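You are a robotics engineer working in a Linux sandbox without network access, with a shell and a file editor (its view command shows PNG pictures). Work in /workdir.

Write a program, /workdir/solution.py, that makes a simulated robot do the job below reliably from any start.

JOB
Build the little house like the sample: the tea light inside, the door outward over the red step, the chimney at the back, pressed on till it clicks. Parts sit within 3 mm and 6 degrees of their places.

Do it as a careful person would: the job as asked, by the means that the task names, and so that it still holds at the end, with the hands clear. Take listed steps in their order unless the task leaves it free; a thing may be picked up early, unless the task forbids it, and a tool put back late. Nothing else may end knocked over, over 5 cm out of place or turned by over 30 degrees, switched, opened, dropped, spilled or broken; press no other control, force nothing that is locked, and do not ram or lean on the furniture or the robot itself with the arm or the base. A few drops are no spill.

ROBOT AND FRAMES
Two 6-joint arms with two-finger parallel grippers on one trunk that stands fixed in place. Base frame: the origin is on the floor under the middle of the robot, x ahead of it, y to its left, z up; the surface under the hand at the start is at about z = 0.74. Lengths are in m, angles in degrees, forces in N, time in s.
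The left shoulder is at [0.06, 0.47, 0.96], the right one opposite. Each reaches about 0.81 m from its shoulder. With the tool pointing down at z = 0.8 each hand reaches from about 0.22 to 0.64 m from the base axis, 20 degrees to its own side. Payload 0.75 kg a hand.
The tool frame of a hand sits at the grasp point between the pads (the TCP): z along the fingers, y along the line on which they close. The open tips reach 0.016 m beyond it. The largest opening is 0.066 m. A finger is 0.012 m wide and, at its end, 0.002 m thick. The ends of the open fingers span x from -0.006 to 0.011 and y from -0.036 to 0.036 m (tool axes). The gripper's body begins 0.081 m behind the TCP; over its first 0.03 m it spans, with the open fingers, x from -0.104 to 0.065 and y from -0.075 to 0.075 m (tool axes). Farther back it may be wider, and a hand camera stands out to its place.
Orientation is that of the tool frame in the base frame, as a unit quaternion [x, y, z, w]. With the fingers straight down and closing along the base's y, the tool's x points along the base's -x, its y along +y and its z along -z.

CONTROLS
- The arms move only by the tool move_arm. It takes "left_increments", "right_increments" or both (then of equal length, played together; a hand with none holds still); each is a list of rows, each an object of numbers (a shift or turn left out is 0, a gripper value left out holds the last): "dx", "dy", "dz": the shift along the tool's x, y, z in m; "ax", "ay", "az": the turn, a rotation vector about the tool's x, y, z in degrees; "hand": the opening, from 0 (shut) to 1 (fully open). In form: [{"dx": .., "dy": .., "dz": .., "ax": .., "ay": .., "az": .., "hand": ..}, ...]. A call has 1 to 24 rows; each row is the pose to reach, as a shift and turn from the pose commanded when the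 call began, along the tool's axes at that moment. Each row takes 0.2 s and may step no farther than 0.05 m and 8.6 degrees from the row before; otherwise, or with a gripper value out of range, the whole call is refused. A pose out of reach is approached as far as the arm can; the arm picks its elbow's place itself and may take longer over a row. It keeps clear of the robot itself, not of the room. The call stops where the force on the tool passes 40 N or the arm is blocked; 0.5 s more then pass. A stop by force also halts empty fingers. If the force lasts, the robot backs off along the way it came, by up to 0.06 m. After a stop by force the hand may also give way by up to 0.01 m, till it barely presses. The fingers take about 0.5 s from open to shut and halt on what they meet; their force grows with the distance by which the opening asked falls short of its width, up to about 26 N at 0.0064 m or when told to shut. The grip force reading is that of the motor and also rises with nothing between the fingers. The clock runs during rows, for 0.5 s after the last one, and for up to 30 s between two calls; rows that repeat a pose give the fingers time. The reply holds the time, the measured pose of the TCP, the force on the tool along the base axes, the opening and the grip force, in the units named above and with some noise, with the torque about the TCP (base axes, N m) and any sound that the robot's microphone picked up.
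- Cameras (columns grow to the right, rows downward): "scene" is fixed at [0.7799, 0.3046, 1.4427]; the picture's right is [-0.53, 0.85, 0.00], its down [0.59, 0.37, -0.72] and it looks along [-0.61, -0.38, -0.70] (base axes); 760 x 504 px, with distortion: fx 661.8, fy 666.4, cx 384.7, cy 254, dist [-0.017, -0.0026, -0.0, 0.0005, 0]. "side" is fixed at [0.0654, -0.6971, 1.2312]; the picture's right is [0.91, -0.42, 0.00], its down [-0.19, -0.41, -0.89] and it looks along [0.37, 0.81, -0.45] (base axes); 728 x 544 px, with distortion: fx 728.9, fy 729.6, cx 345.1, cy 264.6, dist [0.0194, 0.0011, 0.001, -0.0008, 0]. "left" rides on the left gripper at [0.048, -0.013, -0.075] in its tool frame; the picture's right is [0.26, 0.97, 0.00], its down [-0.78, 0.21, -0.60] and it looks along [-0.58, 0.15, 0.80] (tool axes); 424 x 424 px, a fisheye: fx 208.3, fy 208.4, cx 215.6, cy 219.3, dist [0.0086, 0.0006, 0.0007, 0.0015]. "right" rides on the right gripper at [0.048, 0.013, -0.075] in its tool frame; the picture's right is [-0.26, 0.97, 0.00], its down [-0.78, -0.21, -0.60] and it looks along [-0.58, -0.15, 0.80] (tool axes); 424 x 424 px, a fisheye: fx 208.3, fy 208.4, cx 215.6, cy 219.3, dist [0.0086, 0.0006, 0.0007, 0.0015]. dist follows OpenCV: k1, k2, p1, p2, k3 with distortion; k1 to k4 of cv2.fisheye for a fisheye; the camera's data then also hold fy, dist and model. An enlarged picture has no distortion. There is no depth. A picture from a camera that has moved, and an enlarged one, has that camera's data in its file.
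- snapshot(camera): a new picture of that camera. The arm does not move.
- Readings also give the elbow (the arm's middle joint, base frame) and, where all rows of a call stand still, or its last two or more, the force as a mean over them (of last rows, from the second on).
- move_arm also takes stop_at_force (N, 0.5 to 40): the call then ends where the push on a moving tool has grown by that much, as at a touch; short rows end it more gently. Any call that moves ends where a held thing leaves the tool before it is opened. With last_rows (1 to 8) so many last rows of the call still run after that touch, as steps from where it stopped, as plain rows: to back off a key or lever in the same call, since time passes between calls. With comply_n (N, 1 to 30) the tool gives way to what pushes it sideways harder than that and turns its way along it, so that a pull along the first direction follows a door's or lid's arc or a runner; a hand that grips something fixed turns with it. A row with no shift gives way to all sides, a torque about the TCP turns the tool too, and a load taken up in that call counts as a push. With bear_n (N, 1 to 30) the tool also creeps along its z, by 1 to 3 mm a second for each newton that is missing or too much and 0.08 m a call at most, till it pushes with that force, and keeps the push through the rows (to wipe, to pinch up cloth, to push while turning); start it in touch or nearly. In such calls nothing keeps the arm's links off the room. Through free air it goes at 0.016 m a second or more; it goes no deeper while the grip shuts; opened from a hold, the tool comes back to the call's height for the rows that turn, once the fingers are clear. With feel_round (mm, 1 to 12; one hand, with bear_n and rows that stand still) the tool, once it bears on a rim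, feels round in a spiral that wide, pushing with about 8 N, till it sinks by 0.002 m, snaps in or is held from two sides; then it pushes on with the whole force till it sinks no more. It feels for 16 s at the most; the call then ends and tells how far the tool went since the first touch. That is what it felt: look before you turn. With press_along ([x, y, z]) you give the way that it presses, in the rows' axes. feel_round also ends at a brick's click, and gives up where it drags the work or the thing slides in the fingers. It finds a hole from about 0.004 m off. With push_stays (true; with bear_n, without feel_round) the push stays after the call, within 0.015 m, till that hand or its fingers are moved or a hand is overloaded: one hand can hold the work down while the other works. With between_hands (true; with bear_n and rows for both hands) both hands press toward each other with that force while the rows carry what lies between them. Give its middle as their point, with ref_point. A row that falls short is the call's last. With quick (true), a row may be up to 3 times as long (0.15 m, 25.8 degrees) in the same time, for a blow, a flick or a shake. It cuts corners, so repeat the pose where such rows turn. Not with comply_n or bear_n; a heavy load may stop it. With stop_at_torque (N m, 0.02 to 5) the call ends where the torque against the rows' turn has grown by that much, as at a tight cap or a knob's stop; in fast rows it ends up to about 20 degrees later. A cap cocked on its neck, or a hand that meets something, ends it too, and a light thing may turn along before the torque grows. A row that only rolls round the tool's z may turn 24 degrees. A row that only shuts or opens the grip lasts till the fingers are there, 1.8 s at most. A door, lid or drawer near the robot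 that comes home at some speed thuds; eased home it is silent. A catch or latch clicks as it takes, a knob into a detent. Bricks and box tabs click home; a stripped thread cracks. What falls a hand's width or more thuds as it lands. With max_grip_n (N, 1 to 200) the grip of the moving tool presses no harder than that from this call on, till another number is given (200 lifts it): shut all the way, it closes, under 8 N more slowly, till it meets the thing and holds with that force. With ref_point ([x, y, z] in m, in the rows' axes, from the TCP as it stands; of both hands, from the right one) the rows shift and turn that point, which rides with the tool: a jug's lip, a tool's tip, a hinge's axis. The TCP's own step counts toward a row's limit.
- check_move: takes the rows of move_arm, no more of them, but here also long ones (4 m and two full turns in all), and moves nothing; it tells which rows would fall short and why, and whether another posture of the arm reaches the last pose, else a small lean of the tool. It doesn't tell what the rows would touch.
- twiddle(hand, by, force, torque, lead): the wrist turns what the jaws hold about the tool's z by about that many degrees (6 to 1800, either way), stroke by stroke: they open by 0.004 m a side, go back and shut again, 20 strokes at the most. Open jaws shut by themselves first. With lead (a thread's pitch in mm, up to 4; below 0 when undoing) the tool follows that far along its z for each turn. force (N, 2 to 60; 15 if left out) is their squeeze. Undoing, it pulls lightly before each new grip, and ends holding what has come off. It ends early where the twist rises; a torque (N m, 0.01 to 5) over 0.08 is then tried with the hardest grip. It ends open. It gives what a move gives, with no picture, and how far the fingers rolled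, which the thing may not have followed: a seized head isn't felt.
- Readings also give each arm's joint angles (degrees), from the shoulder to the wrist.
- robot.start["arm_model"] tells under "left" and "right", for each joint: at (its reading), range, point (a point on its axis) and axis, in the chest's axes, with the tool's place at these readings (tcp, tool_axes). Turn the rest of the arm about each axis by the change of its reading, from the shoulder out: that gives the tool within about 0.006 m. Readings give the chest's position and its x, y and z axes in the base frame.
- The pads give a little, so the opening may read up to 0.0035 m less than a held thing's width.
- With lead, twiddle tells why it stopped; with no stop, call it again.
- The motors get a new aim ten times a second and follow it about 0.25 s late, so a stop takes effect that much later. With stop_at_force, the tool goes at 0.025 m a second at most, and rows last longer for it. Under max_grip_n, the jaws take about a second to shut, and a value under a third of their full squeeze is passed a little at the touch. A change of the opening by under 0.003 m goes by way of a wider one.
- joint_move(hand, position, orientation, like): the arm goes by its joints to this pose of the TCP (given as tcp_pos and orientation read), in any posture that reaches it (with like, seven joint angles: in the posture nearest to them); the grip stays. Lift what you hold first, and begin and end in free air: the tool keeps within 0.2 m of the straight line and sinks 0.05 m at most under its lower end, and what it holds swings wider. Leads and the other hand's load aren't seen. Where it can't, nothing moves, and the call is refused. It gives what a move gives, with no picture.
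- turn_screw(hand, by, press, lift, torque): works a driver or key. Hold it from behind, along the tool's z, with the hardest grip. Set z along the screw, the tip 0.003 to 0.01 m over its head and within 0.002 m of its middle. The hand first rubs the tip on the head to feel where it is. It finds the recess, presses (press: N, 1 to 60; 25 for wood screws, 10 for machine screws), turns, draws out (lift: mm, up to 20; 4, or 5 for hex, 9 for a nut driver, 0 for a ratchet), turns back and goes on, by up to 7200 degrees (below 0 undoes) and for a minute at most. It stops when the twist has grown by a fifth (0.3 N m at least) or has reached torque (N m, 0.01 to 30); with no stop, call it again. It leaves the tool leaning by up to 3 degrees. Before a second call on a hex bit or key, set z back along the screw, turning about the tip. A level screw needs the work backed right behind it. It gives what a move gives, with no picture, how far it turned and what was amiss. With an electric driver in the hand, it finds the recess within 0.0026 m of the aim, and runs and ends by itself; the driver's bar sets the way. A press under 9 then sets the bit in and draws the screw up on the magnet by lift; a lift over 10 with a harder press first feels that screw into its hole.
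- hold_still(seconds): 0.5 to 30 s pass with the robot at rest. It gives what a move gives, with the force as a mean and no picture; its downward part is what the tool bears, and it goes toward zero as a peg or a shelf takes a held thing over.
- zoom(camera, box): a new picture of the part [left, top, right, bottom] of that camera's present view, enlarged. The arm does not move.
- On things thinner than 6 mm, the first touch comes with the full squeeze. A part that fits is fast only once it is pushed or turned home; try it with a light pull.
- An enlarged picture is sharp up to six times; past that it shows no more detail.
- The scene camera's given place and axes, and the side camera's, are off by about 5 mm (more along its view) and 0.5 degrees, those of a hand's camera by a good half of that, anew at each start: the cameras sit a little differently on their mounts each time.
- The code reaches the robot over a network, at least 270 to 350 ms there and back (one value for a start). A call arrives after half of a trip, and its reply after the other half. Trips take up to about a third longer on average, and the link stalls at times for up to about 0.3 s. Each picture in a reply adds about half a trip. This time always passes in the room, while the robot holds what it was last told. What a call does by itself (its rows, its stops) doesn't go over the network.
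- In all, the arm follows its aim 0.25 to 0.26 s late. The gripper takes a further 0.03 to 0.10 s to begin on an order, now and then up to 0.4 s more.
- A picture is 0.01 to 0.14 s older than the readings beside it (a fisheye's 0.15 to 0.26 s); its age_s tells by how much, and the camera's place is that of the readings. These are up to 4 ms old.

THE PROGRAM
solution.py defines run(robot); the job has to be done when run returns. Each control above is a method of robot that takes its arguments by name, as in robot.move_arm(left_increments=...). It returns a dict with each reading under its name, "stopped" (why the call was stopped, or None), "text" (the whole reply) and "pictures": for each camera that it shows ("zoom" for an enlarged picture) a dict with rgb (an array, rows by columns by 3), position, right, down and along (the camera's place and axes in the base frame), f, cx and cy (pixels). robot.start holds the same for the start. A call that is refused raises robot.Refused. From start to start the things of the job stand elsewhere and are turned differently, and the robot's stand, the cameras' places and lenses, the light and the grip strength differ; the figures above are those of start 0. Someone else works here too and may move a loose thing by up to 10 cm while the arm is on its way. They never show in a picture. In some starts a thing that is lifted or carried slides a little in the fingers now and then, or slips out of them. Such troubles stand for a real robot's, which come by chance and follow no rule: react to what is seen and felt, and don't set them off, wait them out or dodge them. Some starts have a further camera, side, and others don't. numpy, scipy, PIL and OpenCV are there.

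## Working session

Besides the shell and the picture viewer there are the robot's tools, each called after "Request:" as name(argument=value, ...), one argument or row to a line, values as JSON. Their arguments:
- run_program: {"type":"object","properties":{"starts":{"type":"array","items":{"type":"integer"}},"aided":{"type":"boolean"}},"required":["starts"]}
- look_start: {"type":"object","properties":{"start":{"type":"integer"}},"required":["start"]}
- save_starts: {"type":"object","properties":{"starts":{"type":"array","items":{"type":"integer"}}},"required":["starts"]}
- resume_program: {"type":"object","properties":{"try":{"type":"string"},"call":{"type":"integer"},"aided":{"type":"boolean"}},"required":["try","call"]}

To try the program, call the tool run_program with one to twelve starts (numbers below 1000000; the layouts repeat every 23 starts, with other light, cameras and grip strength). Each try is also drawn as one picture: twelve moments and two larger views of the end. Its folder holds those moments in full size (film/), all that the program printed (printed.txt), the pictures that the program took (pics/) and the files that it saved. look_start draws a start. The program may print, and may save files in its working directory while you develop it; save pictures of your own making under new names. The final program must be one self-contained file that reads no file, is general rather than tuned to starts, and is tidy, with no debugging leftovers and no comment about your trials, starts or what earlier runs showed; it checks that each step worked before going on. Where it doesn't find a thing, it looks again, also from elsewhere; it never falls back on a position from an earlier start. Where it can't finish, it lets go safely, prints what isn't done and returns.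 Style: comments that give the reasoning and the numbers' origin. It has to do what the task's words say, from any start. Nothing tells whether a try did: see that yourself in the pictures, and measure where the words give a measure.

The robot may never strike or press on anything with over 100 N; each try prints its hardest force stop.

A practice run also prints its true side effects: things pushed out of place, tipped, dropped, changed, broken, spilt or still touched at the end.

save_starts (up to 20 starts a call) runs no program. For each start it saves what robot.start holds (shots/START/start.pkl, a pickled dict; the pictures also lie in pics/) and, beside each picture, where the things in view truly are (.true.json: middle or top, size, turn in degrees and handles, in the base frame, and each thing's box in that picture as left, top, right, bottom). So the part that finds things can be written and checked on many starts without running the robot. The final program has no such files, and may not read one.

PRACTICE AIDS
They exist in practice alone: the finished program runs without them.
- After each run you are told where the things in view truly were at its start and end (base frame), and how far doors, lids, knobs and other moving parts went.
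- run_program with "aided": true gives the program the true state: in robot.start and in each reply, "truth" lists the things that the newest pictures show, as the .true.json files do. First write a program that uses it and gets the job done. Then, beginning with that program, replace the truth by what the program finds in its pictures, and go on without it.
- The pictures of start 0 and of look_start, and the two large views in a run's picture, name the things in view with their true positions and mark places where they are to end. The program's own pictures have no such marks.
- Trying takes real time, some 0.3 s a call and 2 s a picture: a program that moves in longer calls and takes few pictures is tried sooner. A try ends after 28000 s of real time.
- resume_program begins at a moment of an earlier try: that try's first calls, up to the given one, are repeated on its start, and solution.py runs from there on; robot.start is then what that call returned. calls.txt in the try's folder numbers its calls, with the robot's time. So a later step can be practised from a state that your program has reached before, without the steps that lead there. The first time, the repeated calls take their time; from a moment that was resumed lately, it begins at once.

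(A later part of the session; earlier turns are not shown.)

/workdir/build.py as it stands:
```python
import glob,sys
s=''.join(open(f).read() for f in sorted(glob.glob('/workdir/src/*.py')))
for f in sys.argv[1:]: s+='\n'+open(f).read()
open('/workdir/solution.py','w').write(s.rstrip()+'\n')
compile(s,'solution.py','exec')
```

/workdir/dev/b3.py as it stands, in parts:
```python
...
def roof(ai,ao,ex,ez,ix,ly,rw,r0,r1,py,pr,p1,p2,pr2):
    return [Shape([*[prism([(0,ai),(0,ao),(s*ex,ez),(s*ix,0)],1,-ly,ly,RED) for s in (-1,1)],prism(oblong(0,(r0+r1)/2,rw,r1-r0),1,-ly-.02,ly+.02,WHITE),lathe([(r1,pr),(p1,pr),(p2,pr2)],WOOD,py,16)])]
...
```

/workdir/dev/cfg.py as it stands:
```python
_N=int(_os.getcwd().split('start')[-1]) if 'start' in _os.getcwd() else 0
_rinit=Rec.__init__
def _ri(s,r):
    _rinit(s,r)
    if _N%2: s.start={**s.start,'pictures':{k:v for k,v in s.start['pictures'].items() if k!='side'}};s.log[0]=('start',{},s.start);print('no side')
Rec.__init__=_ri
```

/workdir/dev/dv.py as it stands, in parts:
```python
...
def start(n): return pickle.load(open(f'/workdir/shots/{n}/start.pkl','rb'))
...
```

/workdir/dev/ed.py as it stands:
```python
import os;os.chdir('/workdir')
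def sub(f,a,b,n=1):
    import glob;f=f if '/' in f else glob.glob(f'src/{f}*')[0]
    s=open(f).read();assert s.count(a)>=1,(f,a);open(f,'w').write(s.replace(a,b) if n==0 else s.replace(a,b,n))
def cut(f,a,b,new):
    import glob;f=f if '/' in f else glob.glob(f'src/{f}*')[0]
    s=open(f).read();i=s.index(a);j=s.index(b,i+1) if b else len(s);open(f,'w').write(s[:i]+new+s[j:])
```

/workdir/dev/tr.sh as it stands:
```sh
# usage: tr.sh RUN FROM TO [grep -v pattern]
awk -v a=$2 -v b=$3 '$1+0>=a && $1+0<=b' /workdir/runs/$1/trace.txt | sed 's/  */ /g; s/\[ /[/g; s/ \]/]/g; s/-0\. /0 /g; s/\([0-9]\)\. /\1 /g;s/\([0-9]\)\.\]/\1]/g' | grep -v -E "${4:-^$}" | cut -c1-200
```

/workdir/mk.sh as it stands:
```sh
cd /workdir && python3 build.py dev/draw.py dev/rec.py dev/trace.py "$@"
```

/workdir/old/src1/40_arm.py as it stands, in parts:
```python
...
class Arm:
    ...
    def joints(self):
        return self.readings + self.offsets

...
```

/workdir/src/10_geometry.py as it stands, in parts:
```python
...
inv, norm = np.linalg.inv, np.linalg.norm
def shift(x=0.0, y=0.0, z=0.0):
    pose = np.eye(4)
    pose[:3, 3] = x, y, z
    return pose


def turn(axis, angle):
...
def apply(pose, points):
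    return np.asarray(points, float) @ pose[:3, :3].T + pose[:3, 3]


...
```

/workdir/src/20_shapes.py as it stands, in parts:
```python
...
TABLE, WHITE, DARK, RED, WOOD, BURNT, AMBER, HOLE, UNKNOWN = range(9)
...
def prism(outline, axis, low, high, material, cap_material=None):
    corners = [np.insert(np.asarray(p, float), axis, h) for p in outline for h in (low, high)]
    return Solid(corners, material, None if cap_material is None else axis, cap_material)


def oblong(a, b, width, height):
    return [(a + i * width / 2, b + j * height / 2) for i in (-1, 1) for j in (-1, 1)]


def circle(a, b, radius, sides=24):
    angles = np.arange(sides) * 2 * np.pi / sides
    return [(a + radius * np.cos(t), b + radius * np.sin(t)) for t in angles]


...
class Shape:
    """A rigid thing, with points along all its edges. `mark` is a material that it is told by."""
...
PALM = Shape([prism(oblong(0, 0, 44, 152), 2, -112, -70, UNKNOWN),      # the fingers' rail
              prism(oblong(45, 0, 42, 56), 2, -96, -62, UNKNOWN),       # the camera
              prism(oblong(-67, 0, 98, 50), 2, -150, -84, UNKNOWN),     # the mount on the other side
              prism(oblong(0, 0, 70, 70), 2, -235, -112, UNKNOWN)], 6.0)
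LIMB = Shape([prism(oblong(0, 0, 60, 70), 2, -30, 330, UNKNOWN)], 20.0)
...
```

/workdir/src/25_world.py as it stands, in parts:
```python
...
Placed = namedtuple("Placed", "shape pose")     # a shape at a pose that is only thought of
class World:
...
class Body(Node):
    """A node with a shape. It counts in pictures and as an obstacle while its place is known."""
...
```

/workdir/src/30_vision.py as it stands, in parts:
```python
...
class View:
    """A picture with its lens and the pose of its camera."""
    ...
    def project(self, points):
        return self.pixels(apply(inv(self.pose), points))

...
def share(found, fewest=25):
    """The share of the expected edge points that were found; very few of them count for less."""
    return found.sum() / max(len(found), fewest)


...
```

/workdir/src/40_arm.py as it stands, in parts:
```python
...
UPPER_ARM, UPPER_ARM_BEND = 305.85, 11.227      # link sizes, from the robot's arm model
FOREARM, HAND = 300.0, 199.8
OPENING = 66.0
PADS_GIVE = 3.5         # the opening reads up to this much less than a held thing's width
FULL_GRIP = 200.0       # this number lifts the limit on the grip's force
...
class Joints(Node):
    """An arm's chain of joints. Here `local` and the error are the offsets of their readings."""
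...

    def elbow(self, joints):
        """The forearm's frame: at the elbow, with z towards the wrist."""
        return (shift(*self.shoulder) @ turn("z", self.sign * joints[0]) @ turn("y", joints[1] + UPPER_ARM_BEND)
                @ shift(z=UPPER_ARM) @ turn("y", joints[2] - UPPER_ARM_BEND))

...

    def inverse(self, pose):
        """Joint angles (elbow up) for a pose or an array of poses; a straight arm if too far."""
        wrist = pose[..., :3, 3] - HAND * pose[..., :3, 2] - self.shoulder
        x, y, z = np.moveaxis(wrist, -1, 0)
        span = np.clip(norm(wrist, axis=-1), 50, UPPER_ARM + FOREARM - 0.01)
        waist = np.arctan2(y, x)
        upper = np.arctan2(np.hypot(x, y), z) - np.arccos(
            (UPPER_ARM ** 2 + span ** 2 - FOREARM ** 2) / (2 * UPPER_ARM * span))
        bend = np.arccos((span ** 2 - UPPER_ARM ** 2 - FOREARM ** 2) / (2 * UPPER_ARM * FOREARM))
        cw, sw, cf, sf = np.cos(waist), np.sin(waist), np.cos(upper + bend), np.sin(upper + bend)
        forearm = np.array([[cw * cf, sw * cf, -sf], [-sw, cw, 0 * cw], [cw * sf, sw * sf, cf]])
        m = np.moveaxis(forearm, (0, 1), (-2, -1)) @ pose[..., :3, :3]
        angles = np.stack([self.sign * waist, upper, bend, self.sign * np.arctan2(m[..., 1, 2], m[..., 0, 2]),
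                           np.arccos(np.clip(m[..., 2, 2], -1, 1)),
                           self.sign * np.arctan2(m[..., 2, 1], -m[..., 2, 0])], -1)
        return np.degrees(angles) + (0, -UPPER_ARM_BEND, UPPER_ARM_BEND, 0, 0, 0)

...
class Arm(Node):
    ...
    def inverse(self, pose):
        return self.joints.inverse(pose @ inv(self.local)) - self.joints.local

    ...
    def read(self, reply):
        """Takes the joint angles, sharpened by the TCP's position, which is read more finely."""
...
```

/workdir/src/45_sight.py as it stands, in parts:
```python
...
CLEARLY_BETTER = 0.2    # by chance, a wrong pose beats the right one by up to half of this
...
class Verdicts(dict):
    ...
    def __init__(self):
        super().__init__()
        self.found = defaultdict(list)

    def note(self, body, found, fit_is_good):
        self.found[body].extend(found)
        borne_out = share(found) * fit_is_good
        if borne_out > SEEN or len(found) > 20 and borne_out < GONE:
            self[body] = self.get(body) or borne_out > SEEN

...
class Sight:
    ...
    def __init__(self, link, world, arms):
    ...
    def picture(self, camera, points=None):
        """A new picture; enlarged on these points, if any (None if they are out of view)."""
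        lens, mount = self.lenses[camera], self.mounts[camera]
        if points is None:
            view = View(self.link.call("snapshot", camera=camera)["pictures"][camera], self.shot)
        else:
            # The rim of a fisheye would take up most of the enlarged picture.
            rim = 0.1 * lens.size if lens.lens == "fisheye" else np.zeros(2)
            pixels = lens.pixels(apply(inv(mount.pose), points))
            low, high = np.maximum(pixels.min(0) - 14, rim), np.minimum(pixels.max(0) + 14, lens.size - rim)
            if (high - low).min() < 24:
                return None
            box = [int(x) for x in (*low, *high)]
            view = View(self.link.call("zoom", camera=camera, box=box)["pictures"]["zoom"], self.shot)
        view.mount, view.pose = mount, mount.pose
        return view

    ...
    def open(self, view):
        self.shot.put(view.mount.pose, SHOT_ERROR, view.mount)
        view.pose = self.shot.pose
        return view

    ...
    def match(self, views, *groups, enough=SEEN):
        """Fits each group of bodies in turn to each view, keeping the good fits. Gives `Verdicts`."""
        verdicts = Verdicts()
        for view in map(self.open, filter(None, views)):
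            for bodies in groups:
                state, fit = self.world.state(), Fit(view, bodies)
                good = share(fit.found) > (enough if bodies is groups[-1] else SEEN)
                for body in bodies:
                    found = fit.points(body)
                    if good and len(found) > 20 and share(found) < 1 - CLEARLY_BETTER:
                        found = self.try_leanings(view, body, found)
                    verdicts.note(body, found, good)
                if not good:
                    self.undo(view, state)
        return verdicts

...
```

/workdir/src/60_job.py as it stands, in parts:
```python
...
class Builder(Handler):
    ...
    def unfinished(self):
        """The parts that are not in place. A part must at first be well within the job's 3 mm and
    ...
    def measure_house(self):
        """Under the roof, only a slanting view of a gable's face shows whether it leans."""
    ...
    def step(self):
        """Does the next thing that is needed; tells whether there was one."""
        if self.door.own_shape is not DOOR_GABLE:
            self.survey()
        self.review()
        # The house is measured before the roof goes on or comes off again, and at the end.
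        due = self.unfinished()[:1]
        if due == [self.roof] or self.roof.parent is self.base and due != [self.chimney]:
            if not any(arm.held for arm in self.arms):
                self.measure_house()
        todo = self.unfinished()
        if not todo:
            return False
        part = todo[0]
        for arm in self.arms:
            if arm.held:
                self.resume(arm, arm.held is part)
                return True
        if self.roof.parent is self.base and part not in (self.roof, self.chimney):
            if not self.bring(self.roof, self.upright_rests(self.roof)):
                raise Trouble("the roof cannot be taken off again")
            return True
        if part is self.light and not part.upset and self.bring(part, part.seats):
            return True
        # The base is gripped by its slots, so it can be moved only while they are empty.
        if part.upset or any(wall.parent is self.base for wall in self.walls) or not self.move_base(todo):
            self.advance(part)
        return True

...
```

```bash
cd /workdir && grep -E "(see|try) side" runs/036_start203/trace.txt | sed 's/  */ /g;s/\[ /[/g' | cut -c1-130 | head -14; for r in runs/03[34]_start*; do grep -E "see side base" $r/trace.txt | awk -v r=$r '{split($6,a,"/"); if(a[2]>100){s+=a[1];n++}} END{if(n)printf "%s %.2f/%d; ", substr(r,15),s/n,n}'; done; python3 - <<'EOF'
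import cv2,numpy as np,re
t=[int(l.split()[0]) for l in open('/workdir/runs/036_start203/trace.txt') if 'see side' in l]
ims=[cv2.imread('/workdir/runs/036_start203/o%03d.jpg'%n) for n in (t[0],485)]
cv2.imwrite('/workdir/dev/m.png',np.hstack([cv2.resize(i,(int(i.shape[1]*640/i.shape[0]),640)) for i in ims]))
EOF
```

```text
 42 70 see side holder+ 0.90/678 [8.4 -2.1 3.4 -0.1 -0. -0.4]
 60 114 see side tea light 0.86/170 [0.2 0.2 0.1 -0. 0.2 -0. ]
 65 120 see side base 0.51/668 [-1. 1. -0.6 0.1 -0. 0.1] | tea light 0.36/177 [-0.2 0.1 -0.3 -0.1 0. 0. ]
 70 128 see side base 0.50/652 [-0.3 0.4 -0.5 0. -0. 0. ] | tea light 0.34/179 [-0.1 0. -0.2 -0.1 0.2 -0. ]
 79 150 see side base+ 0.53/776 [-0.1 0.2 -0.3 0. -0. 0. ]
 119 250 see side roof 0.54/372 [-0.6 -0.3 0.2 -0. 0.1 -0.3]
 138 301 see side side wall 0.94/108 [0.7 -0.3 0.5 -0. 0. -0. ]
 143 308 see side base+ 0.29/623 [-0.8 -0.1 0.2 0.1 -0. 0.1] | side wall 0.00/53 [-0. 0. 0. 0. -0. 0.]
 151 326 see side base+ 0.32/608 [-0.6 -0.1 0. 0.1 -0.1 0.1] | side wall 0.00/88 [-0. -0. -0. -0. 0. -0.]
 155 334 see side base+ 0.34/596 [-0.2 0.3 0.1 0.1 -0.1 0.1] | side wall 0.00/78 [-0. 0. 0. 0. -0. 0.]
 159 341 see side base+ 0.33/594 [-0.3 0.2 0.1 0.1 -0. 0.1] | side wall 0.00/74 [0. -0. 0. -0. -0. -0.]
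 167 361 see side base+ 0.28/650 [-0.5 0.2 -0. 0. -0. 0. ]
 184 400 see side side wall 0.79/86 [0.9 0. 0.8 0. -0.1 0. ]
 190 409 see side base+ 0.27/618 [-0.4 0.3 0.3 0.1 -0. 0.1] | side wall 0.00/102 [-0. 0. 0. 0. 0. 0.]
122 0.87/28; 124 0.94/27; 126 0.84/52; 128 0.88/25; 130 0.89/28; 132 0.88/28; 134 0.29/31; 136 0.85/26; 138 0.83/36; 140 0.88/32; 142 0.84/25; 144 0.93/29; 
```

View /workdir/dev/m.png

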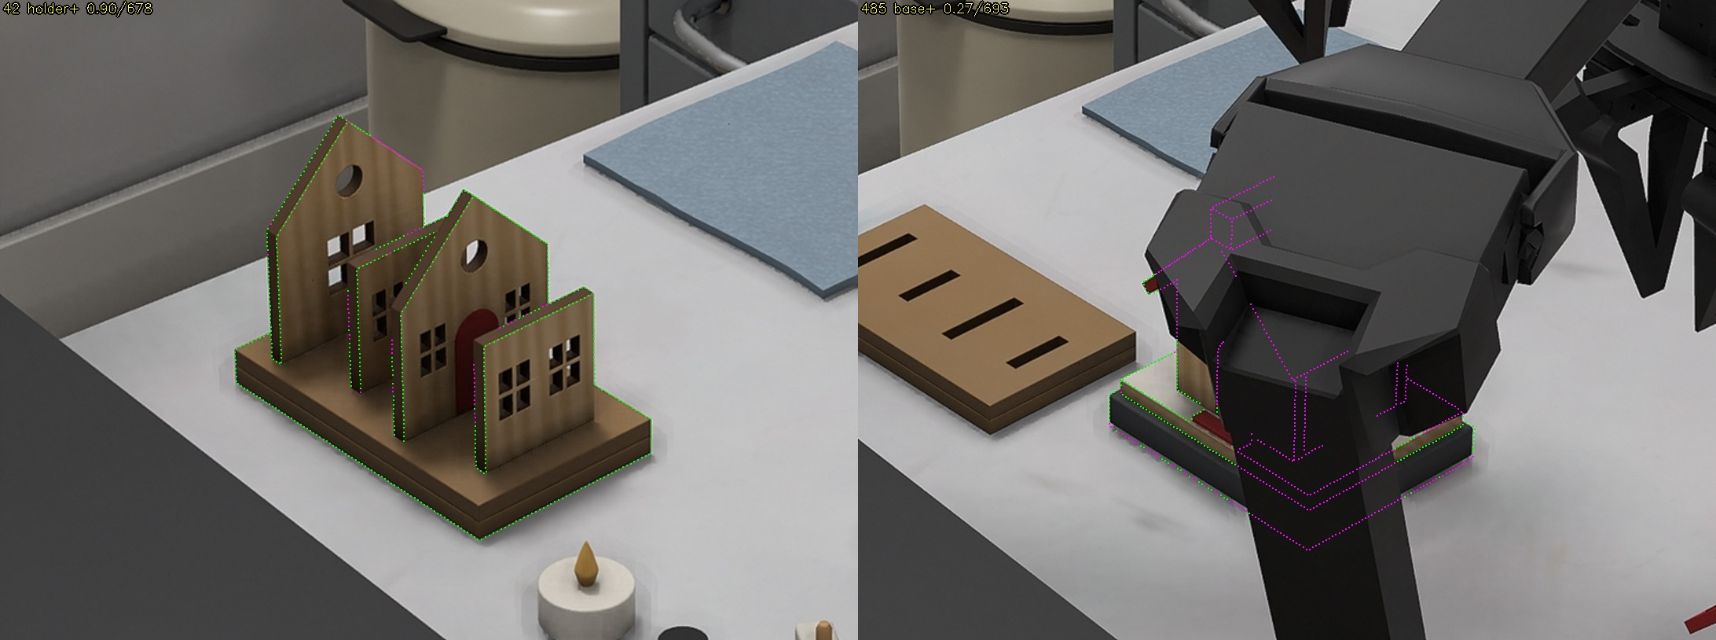

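```bash
cd /workdir && grep -n -E "LIMB|forearm|\.bodies\(\)" src/*.py dev/trace.py | cut -c1-140; sed -n '/^def things_of/,/^def gap/p;/^def arm_at/,/^def plan_way/p;/^def parking_pose/,/^def free_spots/p' src/50_plan.py | head -70; sed -n '/^def cast/,/^def heights/p' src/30_vision.py | head -26; python3 - <<'EOF'
import glob,json
P={}
for f in glob.glob('/workdir/shots/*/pics/000_side.json'):
    n=int(f.split('/')[3]);P[n%23]=[round(x,2) for x in json.load(open(f))['position']]
print(sorted(P.items()))
EOF
```

```text
src/20_shapes.py:168:LIMB = Shape([prism(oblong(0, 0, 60, 70), 2, -30, 330, UNKNOWN)], 20.0)
src/30_vision.py:185:        self.others = view.others or [body for body in self.world.bodies() if body not in bodies]
src/40_arm.py:32:        """The forearm's frame: at the elbow, with z towards the wrist."""
src/40_arm.py:50:        forearm = np.array([[cw * cf, sw * cf, -sf], [-sw, cw, 0 * cw], [cw * sf, sw * sf, cf]])
src/40_arm.py:51:        m = np.moveaxis(forearm, (0, 1), (-2, -1)) @ pose[..., :3, :3]
src/40_arm.py:105:        self.palm, self.forearm = Body(world, "hand", PALM, self), Body(world, "forearm", LIMB, self)
src/40_arm.py:154:        self.forearm.local = inv(pose) @ self.joints.elbow(joints)
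src/45_sight.py:12:CLIMBED = np.array([2.0, 2.0, 2.0, 6.0, 6.0, 6.0])  # how far off `likely_poses` is
src/45_sight.py:79:        view.others = [Placed(body.shape, body.pose) for body in self.world.bodies()]
src/45_sight.py:152:                    found += guesses(self.open(view), body.shape, body.turns, tile, TILE, self.world.bodies())
src/45_sight.py:180:        depth = cast(eye, rays, self.world.bodies())[0]
src/45_sight.py:200:        hidden = np.isfinite(cast(eye, unit(cells - eye), self.world.bodies())[0])
src/50_plan.py:52:        others = [body for body in self.world.bodies() if body is not self and body.parent]
src/50_plan.py:72:    return [body for body in world.bodies() if isinstance(body, Thing)]
src/50_plan.py:259:    """The shapes of an arm's hand, forearm and load."""
src/50_plan.py:261:    return [*hand_at(pose, opening), Placed(LIMB, arm.joints.elbow(arm.inverse(pose))), *load]
src/55_scout.py:210:        score, place = self.sight.try_poses(views, thing, poses, CLIMBED), thing.middle
dev/trace.py:75:_SHAPES=[BASE,HOLDER,HOUSE,SIDE_WALL,DOOR_GABLE,WINDOW_GABLE,ROOF,CHIMNEY,TEA_LIGHT,PALM,LIMB,*FINGERS,TRUNK]
def things_of(world):
    return [body for body in world.bodies() if isinstance(body, Thing)]


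def obstacles_of(world, *but):
    trunk = Placed(TRUNK, shift(30))    # the robot keeps about this far from itself
    return [trunk] + [Placed(thing.shape, thing.pose) for thing in things_of(world) if thing not in but]


def clearance(movers, obstacles, enough):
    """The least gap between two lists of placed shapes, or `enough` if it is wider than that."""
    gap = enough
    for shape, pose in movers:
        for other, other_pose in obstacles:
            if norm(apply(pose, shape.middle) - apply(other_pose, other.middle)) < shape.radius + other.radius + gap:
                relative = inv(other_pose) @ pose
                gap = min(gap, other.distances(apply(relative, shape.feelers)).min(),
                          shape.distances(apply(inv(relative), other.feelers)).min())
    return gap


def is_clear(movers, obstacles, gap):
    """Whether placed shapes keep a gap all round, and more to the table with the low things on it."""
    lowest = min(apply(pose, shape.corners)[:, 2].min() for shape, pose in movers)
    return lowest > TABLE_Z + 10 + gap and clearance(movers, obstacles, gap) >= gap


class Holds:
    """What it costs each arm to hold a part at one pose with each grasp; infinity where it can't."""

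    def __init__(self, arms, part, grasps, pose):
        self.arms, self.part, self.grasps, self.pose = arms, part, grasps, pose
        self.obstacles = obstacles_of(part.world, *part.stack())
        self.crowding = lru_cache(None)(self.crowding)
        above = grasps.possible(pose)
        tools = pose @ grasps.poses[above]
        lean = np.degrees(np.arccos(np.clip(-tools[:, 2, 2], -1, 1)))
        self.costs = np.full((len(arms), len(grasps)), np.inf)
        for arm, costs in zip(arms, self.costs):
            margin = arm.margin(np.array([tools, shift(z=LIFT) @ tools, tools @ shift(z=-LIFT)])).min(0)
            strain = np.maximum(10 - margin, 0) / 25 + np.abs(arm.inverse(tools)[:, 5]) / 800
            costs[above] = np.where(margin > 0, strain + lean / 500 + (np.maximum(lean - 35, 0) / 30) ** 2, np.inf)

    def crowding(self, index):
        """The further cost of a grasp for coming near other things; worked out only when asked for."""
        grasp = self.grasps[index]
        near, far = 6, 15   # the gaps that the fingers and the palm would like to have
        for back in (0, APPROACH / 2, APPROACH):
            palm, *fingers = hand_at(self.pose @ grasp.pose @ shift(z=-back), grasp.opening)
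            near, far = clearance(fingers, self.obstacles, near), clearance([palm], self.obstacles, far)
            if near < 0.3 or far < 4:
                return np.inf
        if clearance(hand_at(grasp.pose, grasp.width + 2.5), self.part.shapes_at(np.eye(4)), 1) < 0:
            return np.inf
        return (6 - near) / 5 + (15 - far) / 10

    def some(self, arm, count):
        """Good grasps for one of the arms that differ from each other: (cost, grasp)."""
        costs, chosen = self.grasps.costs + self.costs[self.arms.index(arm)], []
        cameras = self.grasps.poses @ (50, 0, -80, 1)
        while len(chosen) < count and costs.min() < np.inf:
            index = costs.argmin()
            if self.crowding(index) < np.inf:
                chosen.append((costs[index] + self.crowding(index), self.grasps[index]))
                costs[norm(cameras - cameras[index], axis=1) < 25] = np.inf
            costs[index] = np.inf
        return chosen


def plan_put(arm, targets):
def cast(origin, rays, bodies):
    """For each ray the distance, the material, the body's index and the normal of the first hit."""
    depth, normal = np.full(len(rays), np.inf), np.zeros((len(rays), 3))
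    material, owner = np.full(len(rays), TABLE), np.full(len(rays), -1)
    for index, body in enumerate(bodies):
        pose = body.pose
        start, along = apply(inv(pose), origin), rays @ pose[:3, :3]
        for solid in body.shape.solids:
            to_centre = solid.centre - start
            near = np.flatnonzero(to_centre @ to_centre - (along @ to_centre) ** 2 < solid.radius ** 2)
            if not len(near):
                continue
            rate = along[near] @ solid.planes[:, :3].T + 1e-12
            reach = -(solid.planes[:, :3] @ start + solid.planes[:, 3]) / rate
            entries = np.where(rate < 0, reach, -np.inf)
            face, enter = entries.argmax(1), entries.max(1)
            hit = (enter > 0) & (enter < np.where(rate > 0, reach, np.inf).min(1)) & (enter < depth[near])
            near, face = near[hit], face[hit]
            depth[near], material[near], owner[near] = enter[hit], solid.materials[face], index
            normal[near] = solid.planes[face, :3] @ pose[:3, :3].T
    return depth, material, owner, normal


def relief(spots, bodies):
    """How high the bodies, or else the table, reach at these spots (x, y)."""
    far = 1e6   # from so high up, all rays are as good as upright
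[(0, [0.07, -0.7, 1.23]), (1, [0.95, 0.17, 1.4]), (2, [0.45, -0.8, 1.87]), (3, [-0.22, -0.44, 1.32]), (4, [-1.18, -1.06, 2.07]), (5, [0.01, -0.75, 1.22]), (6, [0.92, -0.71, 1.38]), (7, [1.03, -0.46, 1.38]), (8, [0.06, 0.25, 1.58]), (9, [0.69, 0.41, 1.59]), (10, [0.44, -0.85, 1.82]), (11, [0.09, -0.77, 1.38]), (12, [0.87, 0.07, 1.52]), (13, [0.84, -0.77, 1.59]), (14, [0.55, 0.86, 1.75]), (15, [0.95, 0.3, 1.73]), (16, [-0.86, 1.12, 2.2]), (17, [0.87, 0.41, 1.37]), (18, [0.9, 0.06, 1.41]), (19, [0.93, 0.09, 1.39]), (20, [-0.07, -0.7, 1.82]), (21, [-0.05, -0.82, 1.81]), (22, [0.76, 0.2, 1.57])]
```

```bash
cd /workdir && sed -n '258,263p;365,376p' src/50_plan.py; grep -n "arm_at" src/*.py | cut -c1-150; cat > dev/limb.py <<'EOF'
import glob,pickle,sys,numpy as np,cv2
exec(''.join(open(f).read() for f in sorted(glob.glob('/workdir/src/*.py'))))
UPPER=Shape([prism(oblong(0,0,60,70),2,-300,0,UNKNOWN)],20.)
ims=[]
for n in sys.argv[1:]:
    st=pickle.load(open(f'/workdir/shots/{n}/start.pkl','rb'));v=View(st['pictures']['side']);v.pose=v.stated_pose
    im=np.ascontiguousarray((255*(st['pictures']['side']['rgb']/255.)**0.6).astype(np.uint8)[...,::-1])
    for side in('left','right'):
        J=Joints(World(),side);q=np.delete(st[side+'_joint angles'],2)
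        for shape,pose in (J.limbs(q) if hasattr(J,'limbs') else [(LIMB,J.elbow(q)),(UPPER,J.elbow(q)@turn('y',-q[2])@shift(-59.55))]):
            for s in shape.solids:
                for a,b in s.edges:
                    P=apply(pose,np.linspace(a,b,40));P=P[apply(inv(v.pose),P)[:,2]>30]
                    for p in v.project(P):
                        if abs(p).max()<2000: cv2.circle(im,tuple(int(x) for x in p),1,(0,255,0) if shape is LIMB else (0,200,255),-1)
    ims.append(cv2.resize(im,(480,360),interpolation=cv2.INTER_AREA))
cv2.imwrite('/workdir/dev/m.png',np.vstack([np.hstack(ims[i:i+3]) for i in range(0,len(ims),3)]))
EOF
python3 - <<'EOF'
import glob,json
P={}
for f in glob.glob('/workdir/shots/*/pics/000_side.json'):
    p=[round(x,2) for x in json.load(open(f))['position']]
    if p[0]<.3: P[int(f.split('/')[3])]=p
print(sorted(P.items()))
EOF
```

```text
def arm_at(arm, pose, opening):
    """The shapes of an arm's hand, forearm and load."""
    load = arm.held.shapes_at(pose @ arm.held.local) if arm.held else []
    return [*hand_at(pose, opening), Placed(LIMB, arm.joints.elbow(arm.inverse(pose))), *load]


def parking_pose(arm, eyes):
    """A pose high at the arm's own side, where it hides as little as it can from cameras at `eyes`."""
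    work = grid(range(270, 580, 25), range(-300, 230, 25), [TABLE_Z + 20])
    poses = [shift(x, y * arm.joints.shoulder[1], 1060) @ turn("z", yaw) @ DOWN
             for x, y, yaw in grid((290, 240), (0.9, 1.1, 0.75), (0, -70, 70))]

    def hidden(pose):
        return sum(np.isfinite(cast(eye, unit(work - eye), arm_at(arm, pose, OPENING))[0]).sum() for eye in eyes)

    return min((pose for pose in poses if arm.margin(pose) > 0), key=hidden)


src/50_plan.py:199:                near, far = ([arm_at(arm, meeting @ grasp.pose @ shift(z=-back), grasp.opening) for arm, grasp in pair]
src/50_plan.py:258:def arm_at(arm, pose, opening):
src/50_plan.py:269:        return arm_at(arm, arm.forward(joints), opening)
src/50_plan.py:272:        least = clearance(arm_at(arm, end, opening), obstacles, 8) - 3
src/50_plan.py:355:            if shown > 0 and arm.margin(pose) > 0 and is_clear(arm_at(arm, pose, OPENING), obstacles, 35):
src/50_plan.py:372:        return sum(np.isfinite(cast(eye, unit(work - eye), arm_at(arm, pose, OPENING))[0]).sum() for eye in eyes)
src/55_scout.py:51:        obstacles += arm_at(other, other.pose, other.width)
[(0, [0.07, -0.7, 1.23]), (3, [-0.25, -0.71, 1.64]), (4, [-1.18, -1.06, 2.07]), (5, [0.16, -0.82, 1.18]), (6, [0.03, 0.15, 1.5]), (11, [0.15, -0.7, 1.48]), (13, [-0.48, -0.37, 1.56]), (14, [-0.47, 0.4, 1.53]), (16, [-0.86, 1.12, 2.2]), (20, [-0.07, -0.7, 1.82]), (21, [-0.05, -0.82, 1.81]), (24, [-0.75, -0.74, 1.87]), (26, [-0.22, -0.44, 1.32]), (28, [0.01, -0.75, 1.22]), (31, [0.06, 0.25, 1.58]), (34, [0.09, -0.77, 1.38]), (35, [-0.71, -0.5, 1.99])]
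```

```bash
cd /workdir && python3 dev/limb.py 0 28 34 26 13 14
```

```text
(no output)
```

View /workdir/dev/m.png

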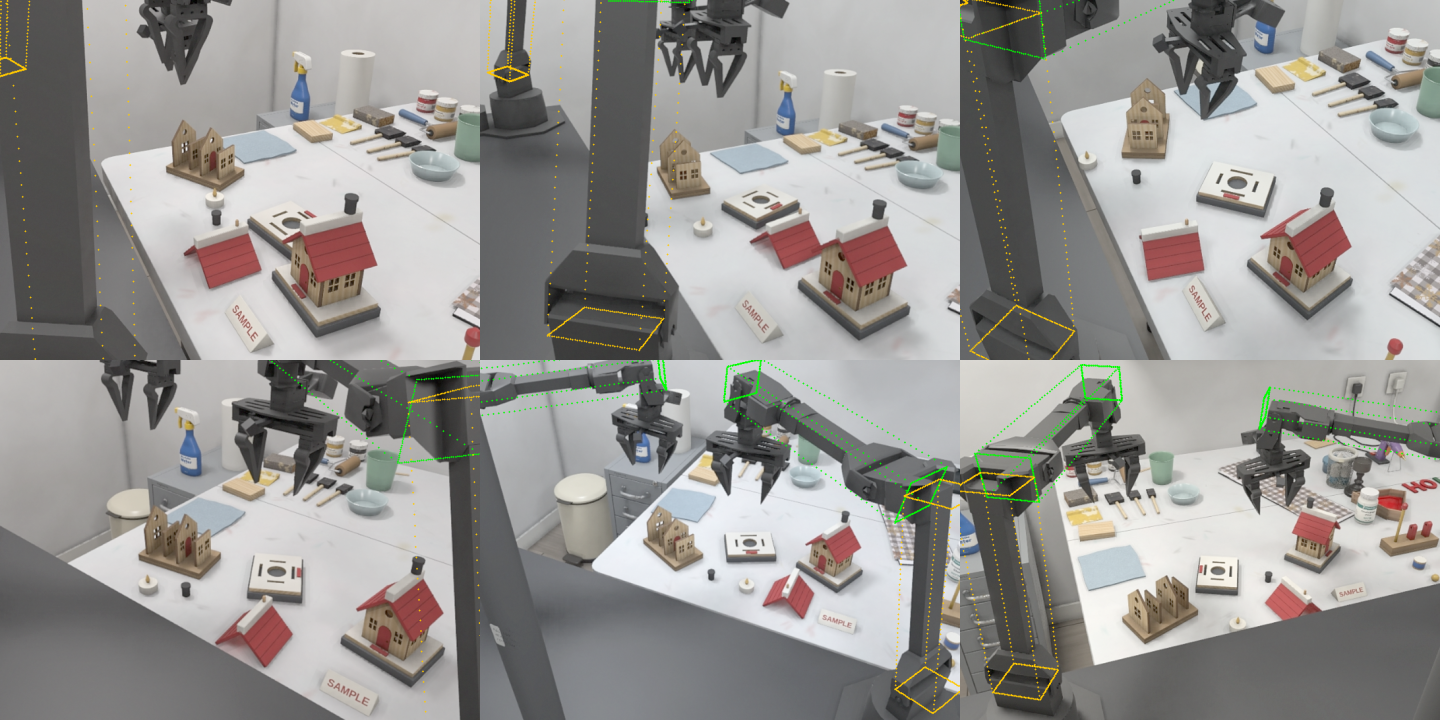

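```bash
cd /workdir && sh dev/tr.sh 036_start203 292 306 glide | cut -c1-150; cat > /tmp/e.py <<'EOF'
exec(open('/workdir/dev/ed.py').read())
sub('20','''LIMB = Shape([prism(oblong(0, 0, 60, 70), 2, -30, 330, UNKNOWN)], 20.0)
''','''LIMB = Shape([prism(oblong(0, 0, 60, 70), 2, -30, 330, UNKNOWN),        # upper arm or forearm, from its joint
              prism(oblong(0, 0, 64, 100), 2, -35, 110, UNKNOWN)], 20.0)
''')
cut('40','    def elbow(self, joints):','    def inverse(self, pose):','''    def limbs(self, joints):
        """The frames of the upper arm and the forearm: at shoulder and elbow, with z along the limb."""
        upper = shift(*self.shoulder) @ turn("z", self.sign * joints[0]) @ turn("y", joints[1])
        return upper, upper @ ELBOW @ turn("y", joints[2])

    def forward(self, joints):
        return (self.limbs(joints)[1] @ shift(z=FOREARM) @ turn("z", self.sign * joints[3]) @ turn("y", joints[4])
                @ turn("z", self.sign * joints[5]) @ shift(z=HAND))

''')
sub('40','''FOREARM, HAND = 300.0, 199.8
''','''FOREARM, HAND = 300.0, 199.8
ELBOW = turn("y", UPPER_ARM_BEND) @ shift(z=UPPER_ARM) @ turn("y", -UPPER_ARM_BEND)
''')
sub('40','''        self.palm, self.forearm = Body(world, "hand", PALM, self), Body(world, "forearm", LIMB, self)
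''','''        self.palm = Body(world, "hand", PALM, self)
        self.limbs = [Body(world, name, LIMB, self) for name in ("upper arm", "forearm")]
''')
sub('40','''        self.forearm.local = inv(pose) @ self.joints.elbow(joints)
''','''        for limb, frame in zip(self.limbs, self.joints.limbs(joints)):
            limb.local = inv(pose) @ frame
''')
sub('50','''    """The shapes of an arm's hand, forearm and load."""
''','''    """The shapes of an arm's hand, limbs and load."""
''')
sub('50','Placed(LIMB, arm.joints.elbow(arm.inverse(pose))), *load]','*(Placed(LIMB, frame) for frame in arm.joints.limbs(arm.inverse(pose))), *load]')
sub('45','''        self.found[body].extend(found)
''','''        if fit_is_good or not isinstance(body.parent, Body):    # a whole stack's misfit is not one part's fault
            self.found[body].extend(found)
''')
cut('60','        # The house is measured before the roof goes on','        todo = self.unfinished()\n        if not todo','''        # The house is measured before the roof goes on, before anything comes off again, and at the end.
        due = [*self.unfinished(), self.roof][0]
        if due is self.roof or due is not self.chimney and self.base in (due.parent, self.roof.parent):
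            if not any(arm.held for arm in self.arms):
                self.measure_house()
''')
EOF
python3 /tmp/e.py; python3 build.py && python3 dev/lint.py | grep -v "undefined top"; sed -n '195,205p;264,292p' src/50_plan.py
cat > /tmp/p.py <<'EOF'
import glob,pickle,sys,time,numpy as np
G=[]
for d in('old/src_v10','src'):
    g={};exec(''.join(open(f).read() for f in sorted(glob.glob(f'/workdir/{d}/*.py'))),g);G.append(g)
class R: pass
for f in sorted(glob.glob('/workdir/shots/*/start.pkl'))+['L']:
    r=R();r.start=pickle.load(open(f,'rb')) if f!='L' else pickle.load(open('/workdir/runs/036_start203/log.pkl','rb'))[0][2];o=[]
    for g in G:
        b=g['Builder'](r);o.append([(int(p[0,3]),int(p[1,3]),int(g['yaw_of'](p)%360-180)) for p in b.parking.values()])
    if o[0]!=o[1]: print(f.split('/')[-2:][0],np.round(r.start['pictures']['side']['position'],2),[(a,b) for a,b in zip(*o) if a!=b])
q=np.array([10,20,70,5,80,30.]);print(abs(G[0]['Joints'](G[0]['World'](),'left').forward(q)-G[1]['Joints'](G[1]['World'](),'left').forward(q)).max())
EOF
python3 /tmp/p.py
```

```text
 292 635 see left base+ 0.88/610 [-1.5 -0.9 -1.2 -0.1 0.1 0]
 293 635 see scene base+ 0.87/789 [1.1 0.8 0.1 0 0 -0]
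 294 635 see side base+ 0.29/594 [0 0.4 -0.1 0 0 0.1]
 294 635 => window gable [0.3 0.3 0.2 0 0.1 -0]
 295 635 see scene* sample 0.89/491 | holder 0.99/331 | base+ 0.88/549 | roof 0.00/0 | chimney 1.00/29 
 295 635 INSPECT roof roof
 296 635 see scene roof 0.00/0 [0 0 0 0 0 -0]
 297 635 see side roof 0.13/371 [-0.6 -0.2 -0.2 0 0 -0.3]
 297 635 see MISS roof
 301 649 LEAN side wall 0.66/34 t0.1 -> 0.88/44 t6.2 TRUE [408 -33 792] tilt 0 yaw 4.0
 301 649 see right* sample+ 0.85/1010 [0.5 2.1 -1.6 -0.1 0 0.1]
 302 649 see right roof 0.99/387 [-0.6 0.4 0.7 0 0 -0]
 302 649 ADVANCE side wall
 302 649 PICK right side wall G(lean 0 hd 0 tip [0 0 45] w6)
 302 649 TAKE right side wall G(lean 0 hd 0 tip [0 0 45] w6)
 305 656 LEAN side wall 0.13/44 t6.0 -> 0.70/44 t0.1 TRUE [408 -33 792] tilt 0 yaw 4.0
 305 656 see right* sample+ 0.89/1058 [0.3 -1.1 0.4 -0.1 -0.1 -0.1]
 306 656 see right base+ 0.86/612 [-0.2 0 0.2 0 0 0.1]
            # The taker's camera should look down, to see the part against the table.
            upward = (meetings @ plan.grasp.pose)[:, 2, 2]
            costs = np.maximum(20 - margin, 0) / 10 + meetings[:, 2, 3] / 200 + 3 * upward
            for meeting in meetings[margin > 3][np.argsort(costs[margin > 3])[:100]]:
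                near, far = ([arm_at(arm, meeting @ grasp.pose @ shift(z=-back), grasp.opening) for arm, grasp in pair]
                             for back in (0, APPROACH))
                if is_clear(sum(near + far, part.shapes_at(meeting)), obstacles, 25) and clearance(*near, 9) >= 9:
                    return [Plan(giver, give, Place(None, meeting, 0)), plan]
        return []

    @cached_property
def plan_way(arm, goal, obstacles, opening):
    """Joint goals that go straight up, over and straight down: the lowest such way that is clear.

    Where something is overhead at one end, such as the other hand, the way there leads aside."""
    def shapes(joints):
        return arm_at(arm, arm.forward(joints), opening)

    def comes_no_nearer(leg, end):
        least = clearance(arm_at(arm, end, opening), obstacles, 8) - 3
        return all(clearance(shapes(joints), obstacles, 8) > least for joints in leg)

    start, ends = arm.goal_pose, []
    for distance, azimuth in grid((50, 100, 150), ROUND):
        aside = shift(*distance * turn("z", azimuth)[:3, 0])
        ends += [(aside @ start, goal)] * int(arm.margin(aside @ start) > 0)
        ends += [(start, aside @ goal)] * int(arm.margin(aside @ goal) > 0)
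    for first, last in [(start, goal), *ends]:
        out = [] if first is start else arm.line(start, first, 15.0)
        back = [] if last is goal else arm.line(last, goal, 15.0)
        for height in np.arange(min(start[2, 3], goal[2, 3]), TABLE_Z + 400, 20):
            high_first, high_last = (shift(z=max(height - pose[2, 3], 0)) @ pose for pose in (first, last))
            up, down = out + arm.line(first, high_first, 15.0), arm.line(high_last, last, 15.0) + back
            over = arm.swing(up[-1], arm.inverse(arm.within_reach(high_last)), 22.0 if arm.held else 32.0)
            if all(is_clear(shapes(joints), obstacles, GAP) for joints in [up[-1], *over]):
                if comes_no_nearer(up, start) and comes_no_nearer(down, goal):
                    return up + over + over[-1:] + down + down[-1:]
                break
    raise Trouble(f"the {arm.side} arm has no clear way")

15 [0.87 0.19 1.33] [((290, -517, 0), (290, -423, 0))]
16 [-0.86  1.12  2.2 ] [((290, 352, 70), (290, 352, 0))]
23 [0.77 0.36 1.42] [((290, 423, 0), (290, 352, 0))]
26 [-0.22 -0.44  1.32] [((290, 352, 0), (240, 352, 0))]
3 [-0.25 -0.71  1.64] [((290, -352, -70), (240, -352, 0))]
4 [-1.18 -1.06  2.07] [((290, -423, 0), (240, -352, 0))]
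1.1368683772161603e-13
```

```bash
cd /workdir && grep -n "self.lens\b" src/30_vision.py | head -2; cat > /tmp/e.py <<'EOF'
exec(open('/workdir/dev/ed.py').read())
sub('45','''                    if good and len(found) > 20 and share(found) < 1 - CLEARLY_BETTER:
''','''                    if good and view.is_enlarged and len(found) > 20 and share(found) < 1 - CLEARLY_BETTER:
''')
EOF
python3 /tmp/e.py; sed -n 17,34p src/30_vision.py
```

```text
25:        self.lens, self.dist = picture.get("model"), picture.get("dist")
38:        if self.lens == "fisheye":
class View:
    """A picture with its lens and the pose of its camera."""

    def __init__(self, picture, camera=None):
        self.rgb = np.asarray(picture["rgb"], np.float32)
        self.size = np.array(self.rgb.shape[1::-1])
        self.focal = np.array([picture["f"], picture.get("fy", picture["f"])])
        self.centre = np.array([picture["cx"], picture["cy"]])
        self.lens, self.dist = picture.get("model"), picture.get("dist")
        self.stated_pose = shift(*np.asarray(picture["position"]) * 1000)
        axes = np.transpose([picture[k] for k in ("right", "down", "along")])
        self.stated_pose[:3, :3] = Rotation.from_matrix(axes).as_matrix()
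        self.camera, self.pose = camera, camera.pose if camera else self.stated_pose
        coarse = cv2.blur(self.rgb, (3, 3))[::4, ::4].reshape(-1, 3)
        pale = coarse.min(1)
        self.white = np.maximum(np.median(coarse[pale >= 0.8 * np.percentile(pale, 97)], axis=0), 20)
        self.maps, self.mount, self.others = {}, None, None
```

```bash
cd /workdir && cat > /tmp/e.py <<'EOF'
exec(open('/workdir/dev/ed.py').read())
sub('30','def __init__(self, picture, camera=None):','def __init__(self, picture, camera=None, is_enlarged=False):')
sub('30','self.maps, self.mount, self.others = {}, None, None','self.maps, self.mount, self.others, self.is_enlarged = {}, None, None, is_enlarged')
sub('45','''["pictures"]["zoom"], self.shot)''','''["pictures"]["zoom"], self.shot, True)''')
EOF
python3 /tmp/e.py; python3 build.py && python3 dev/lint.py | grep -v "undefined top"; cp -r src old/src_v11; sed 's/if _N%2:/if _N%4==1:/' dev/cfg.py > dev/cfg4.py; sh mk.sh dev/cfg4.py
```

```text
(no output)
```

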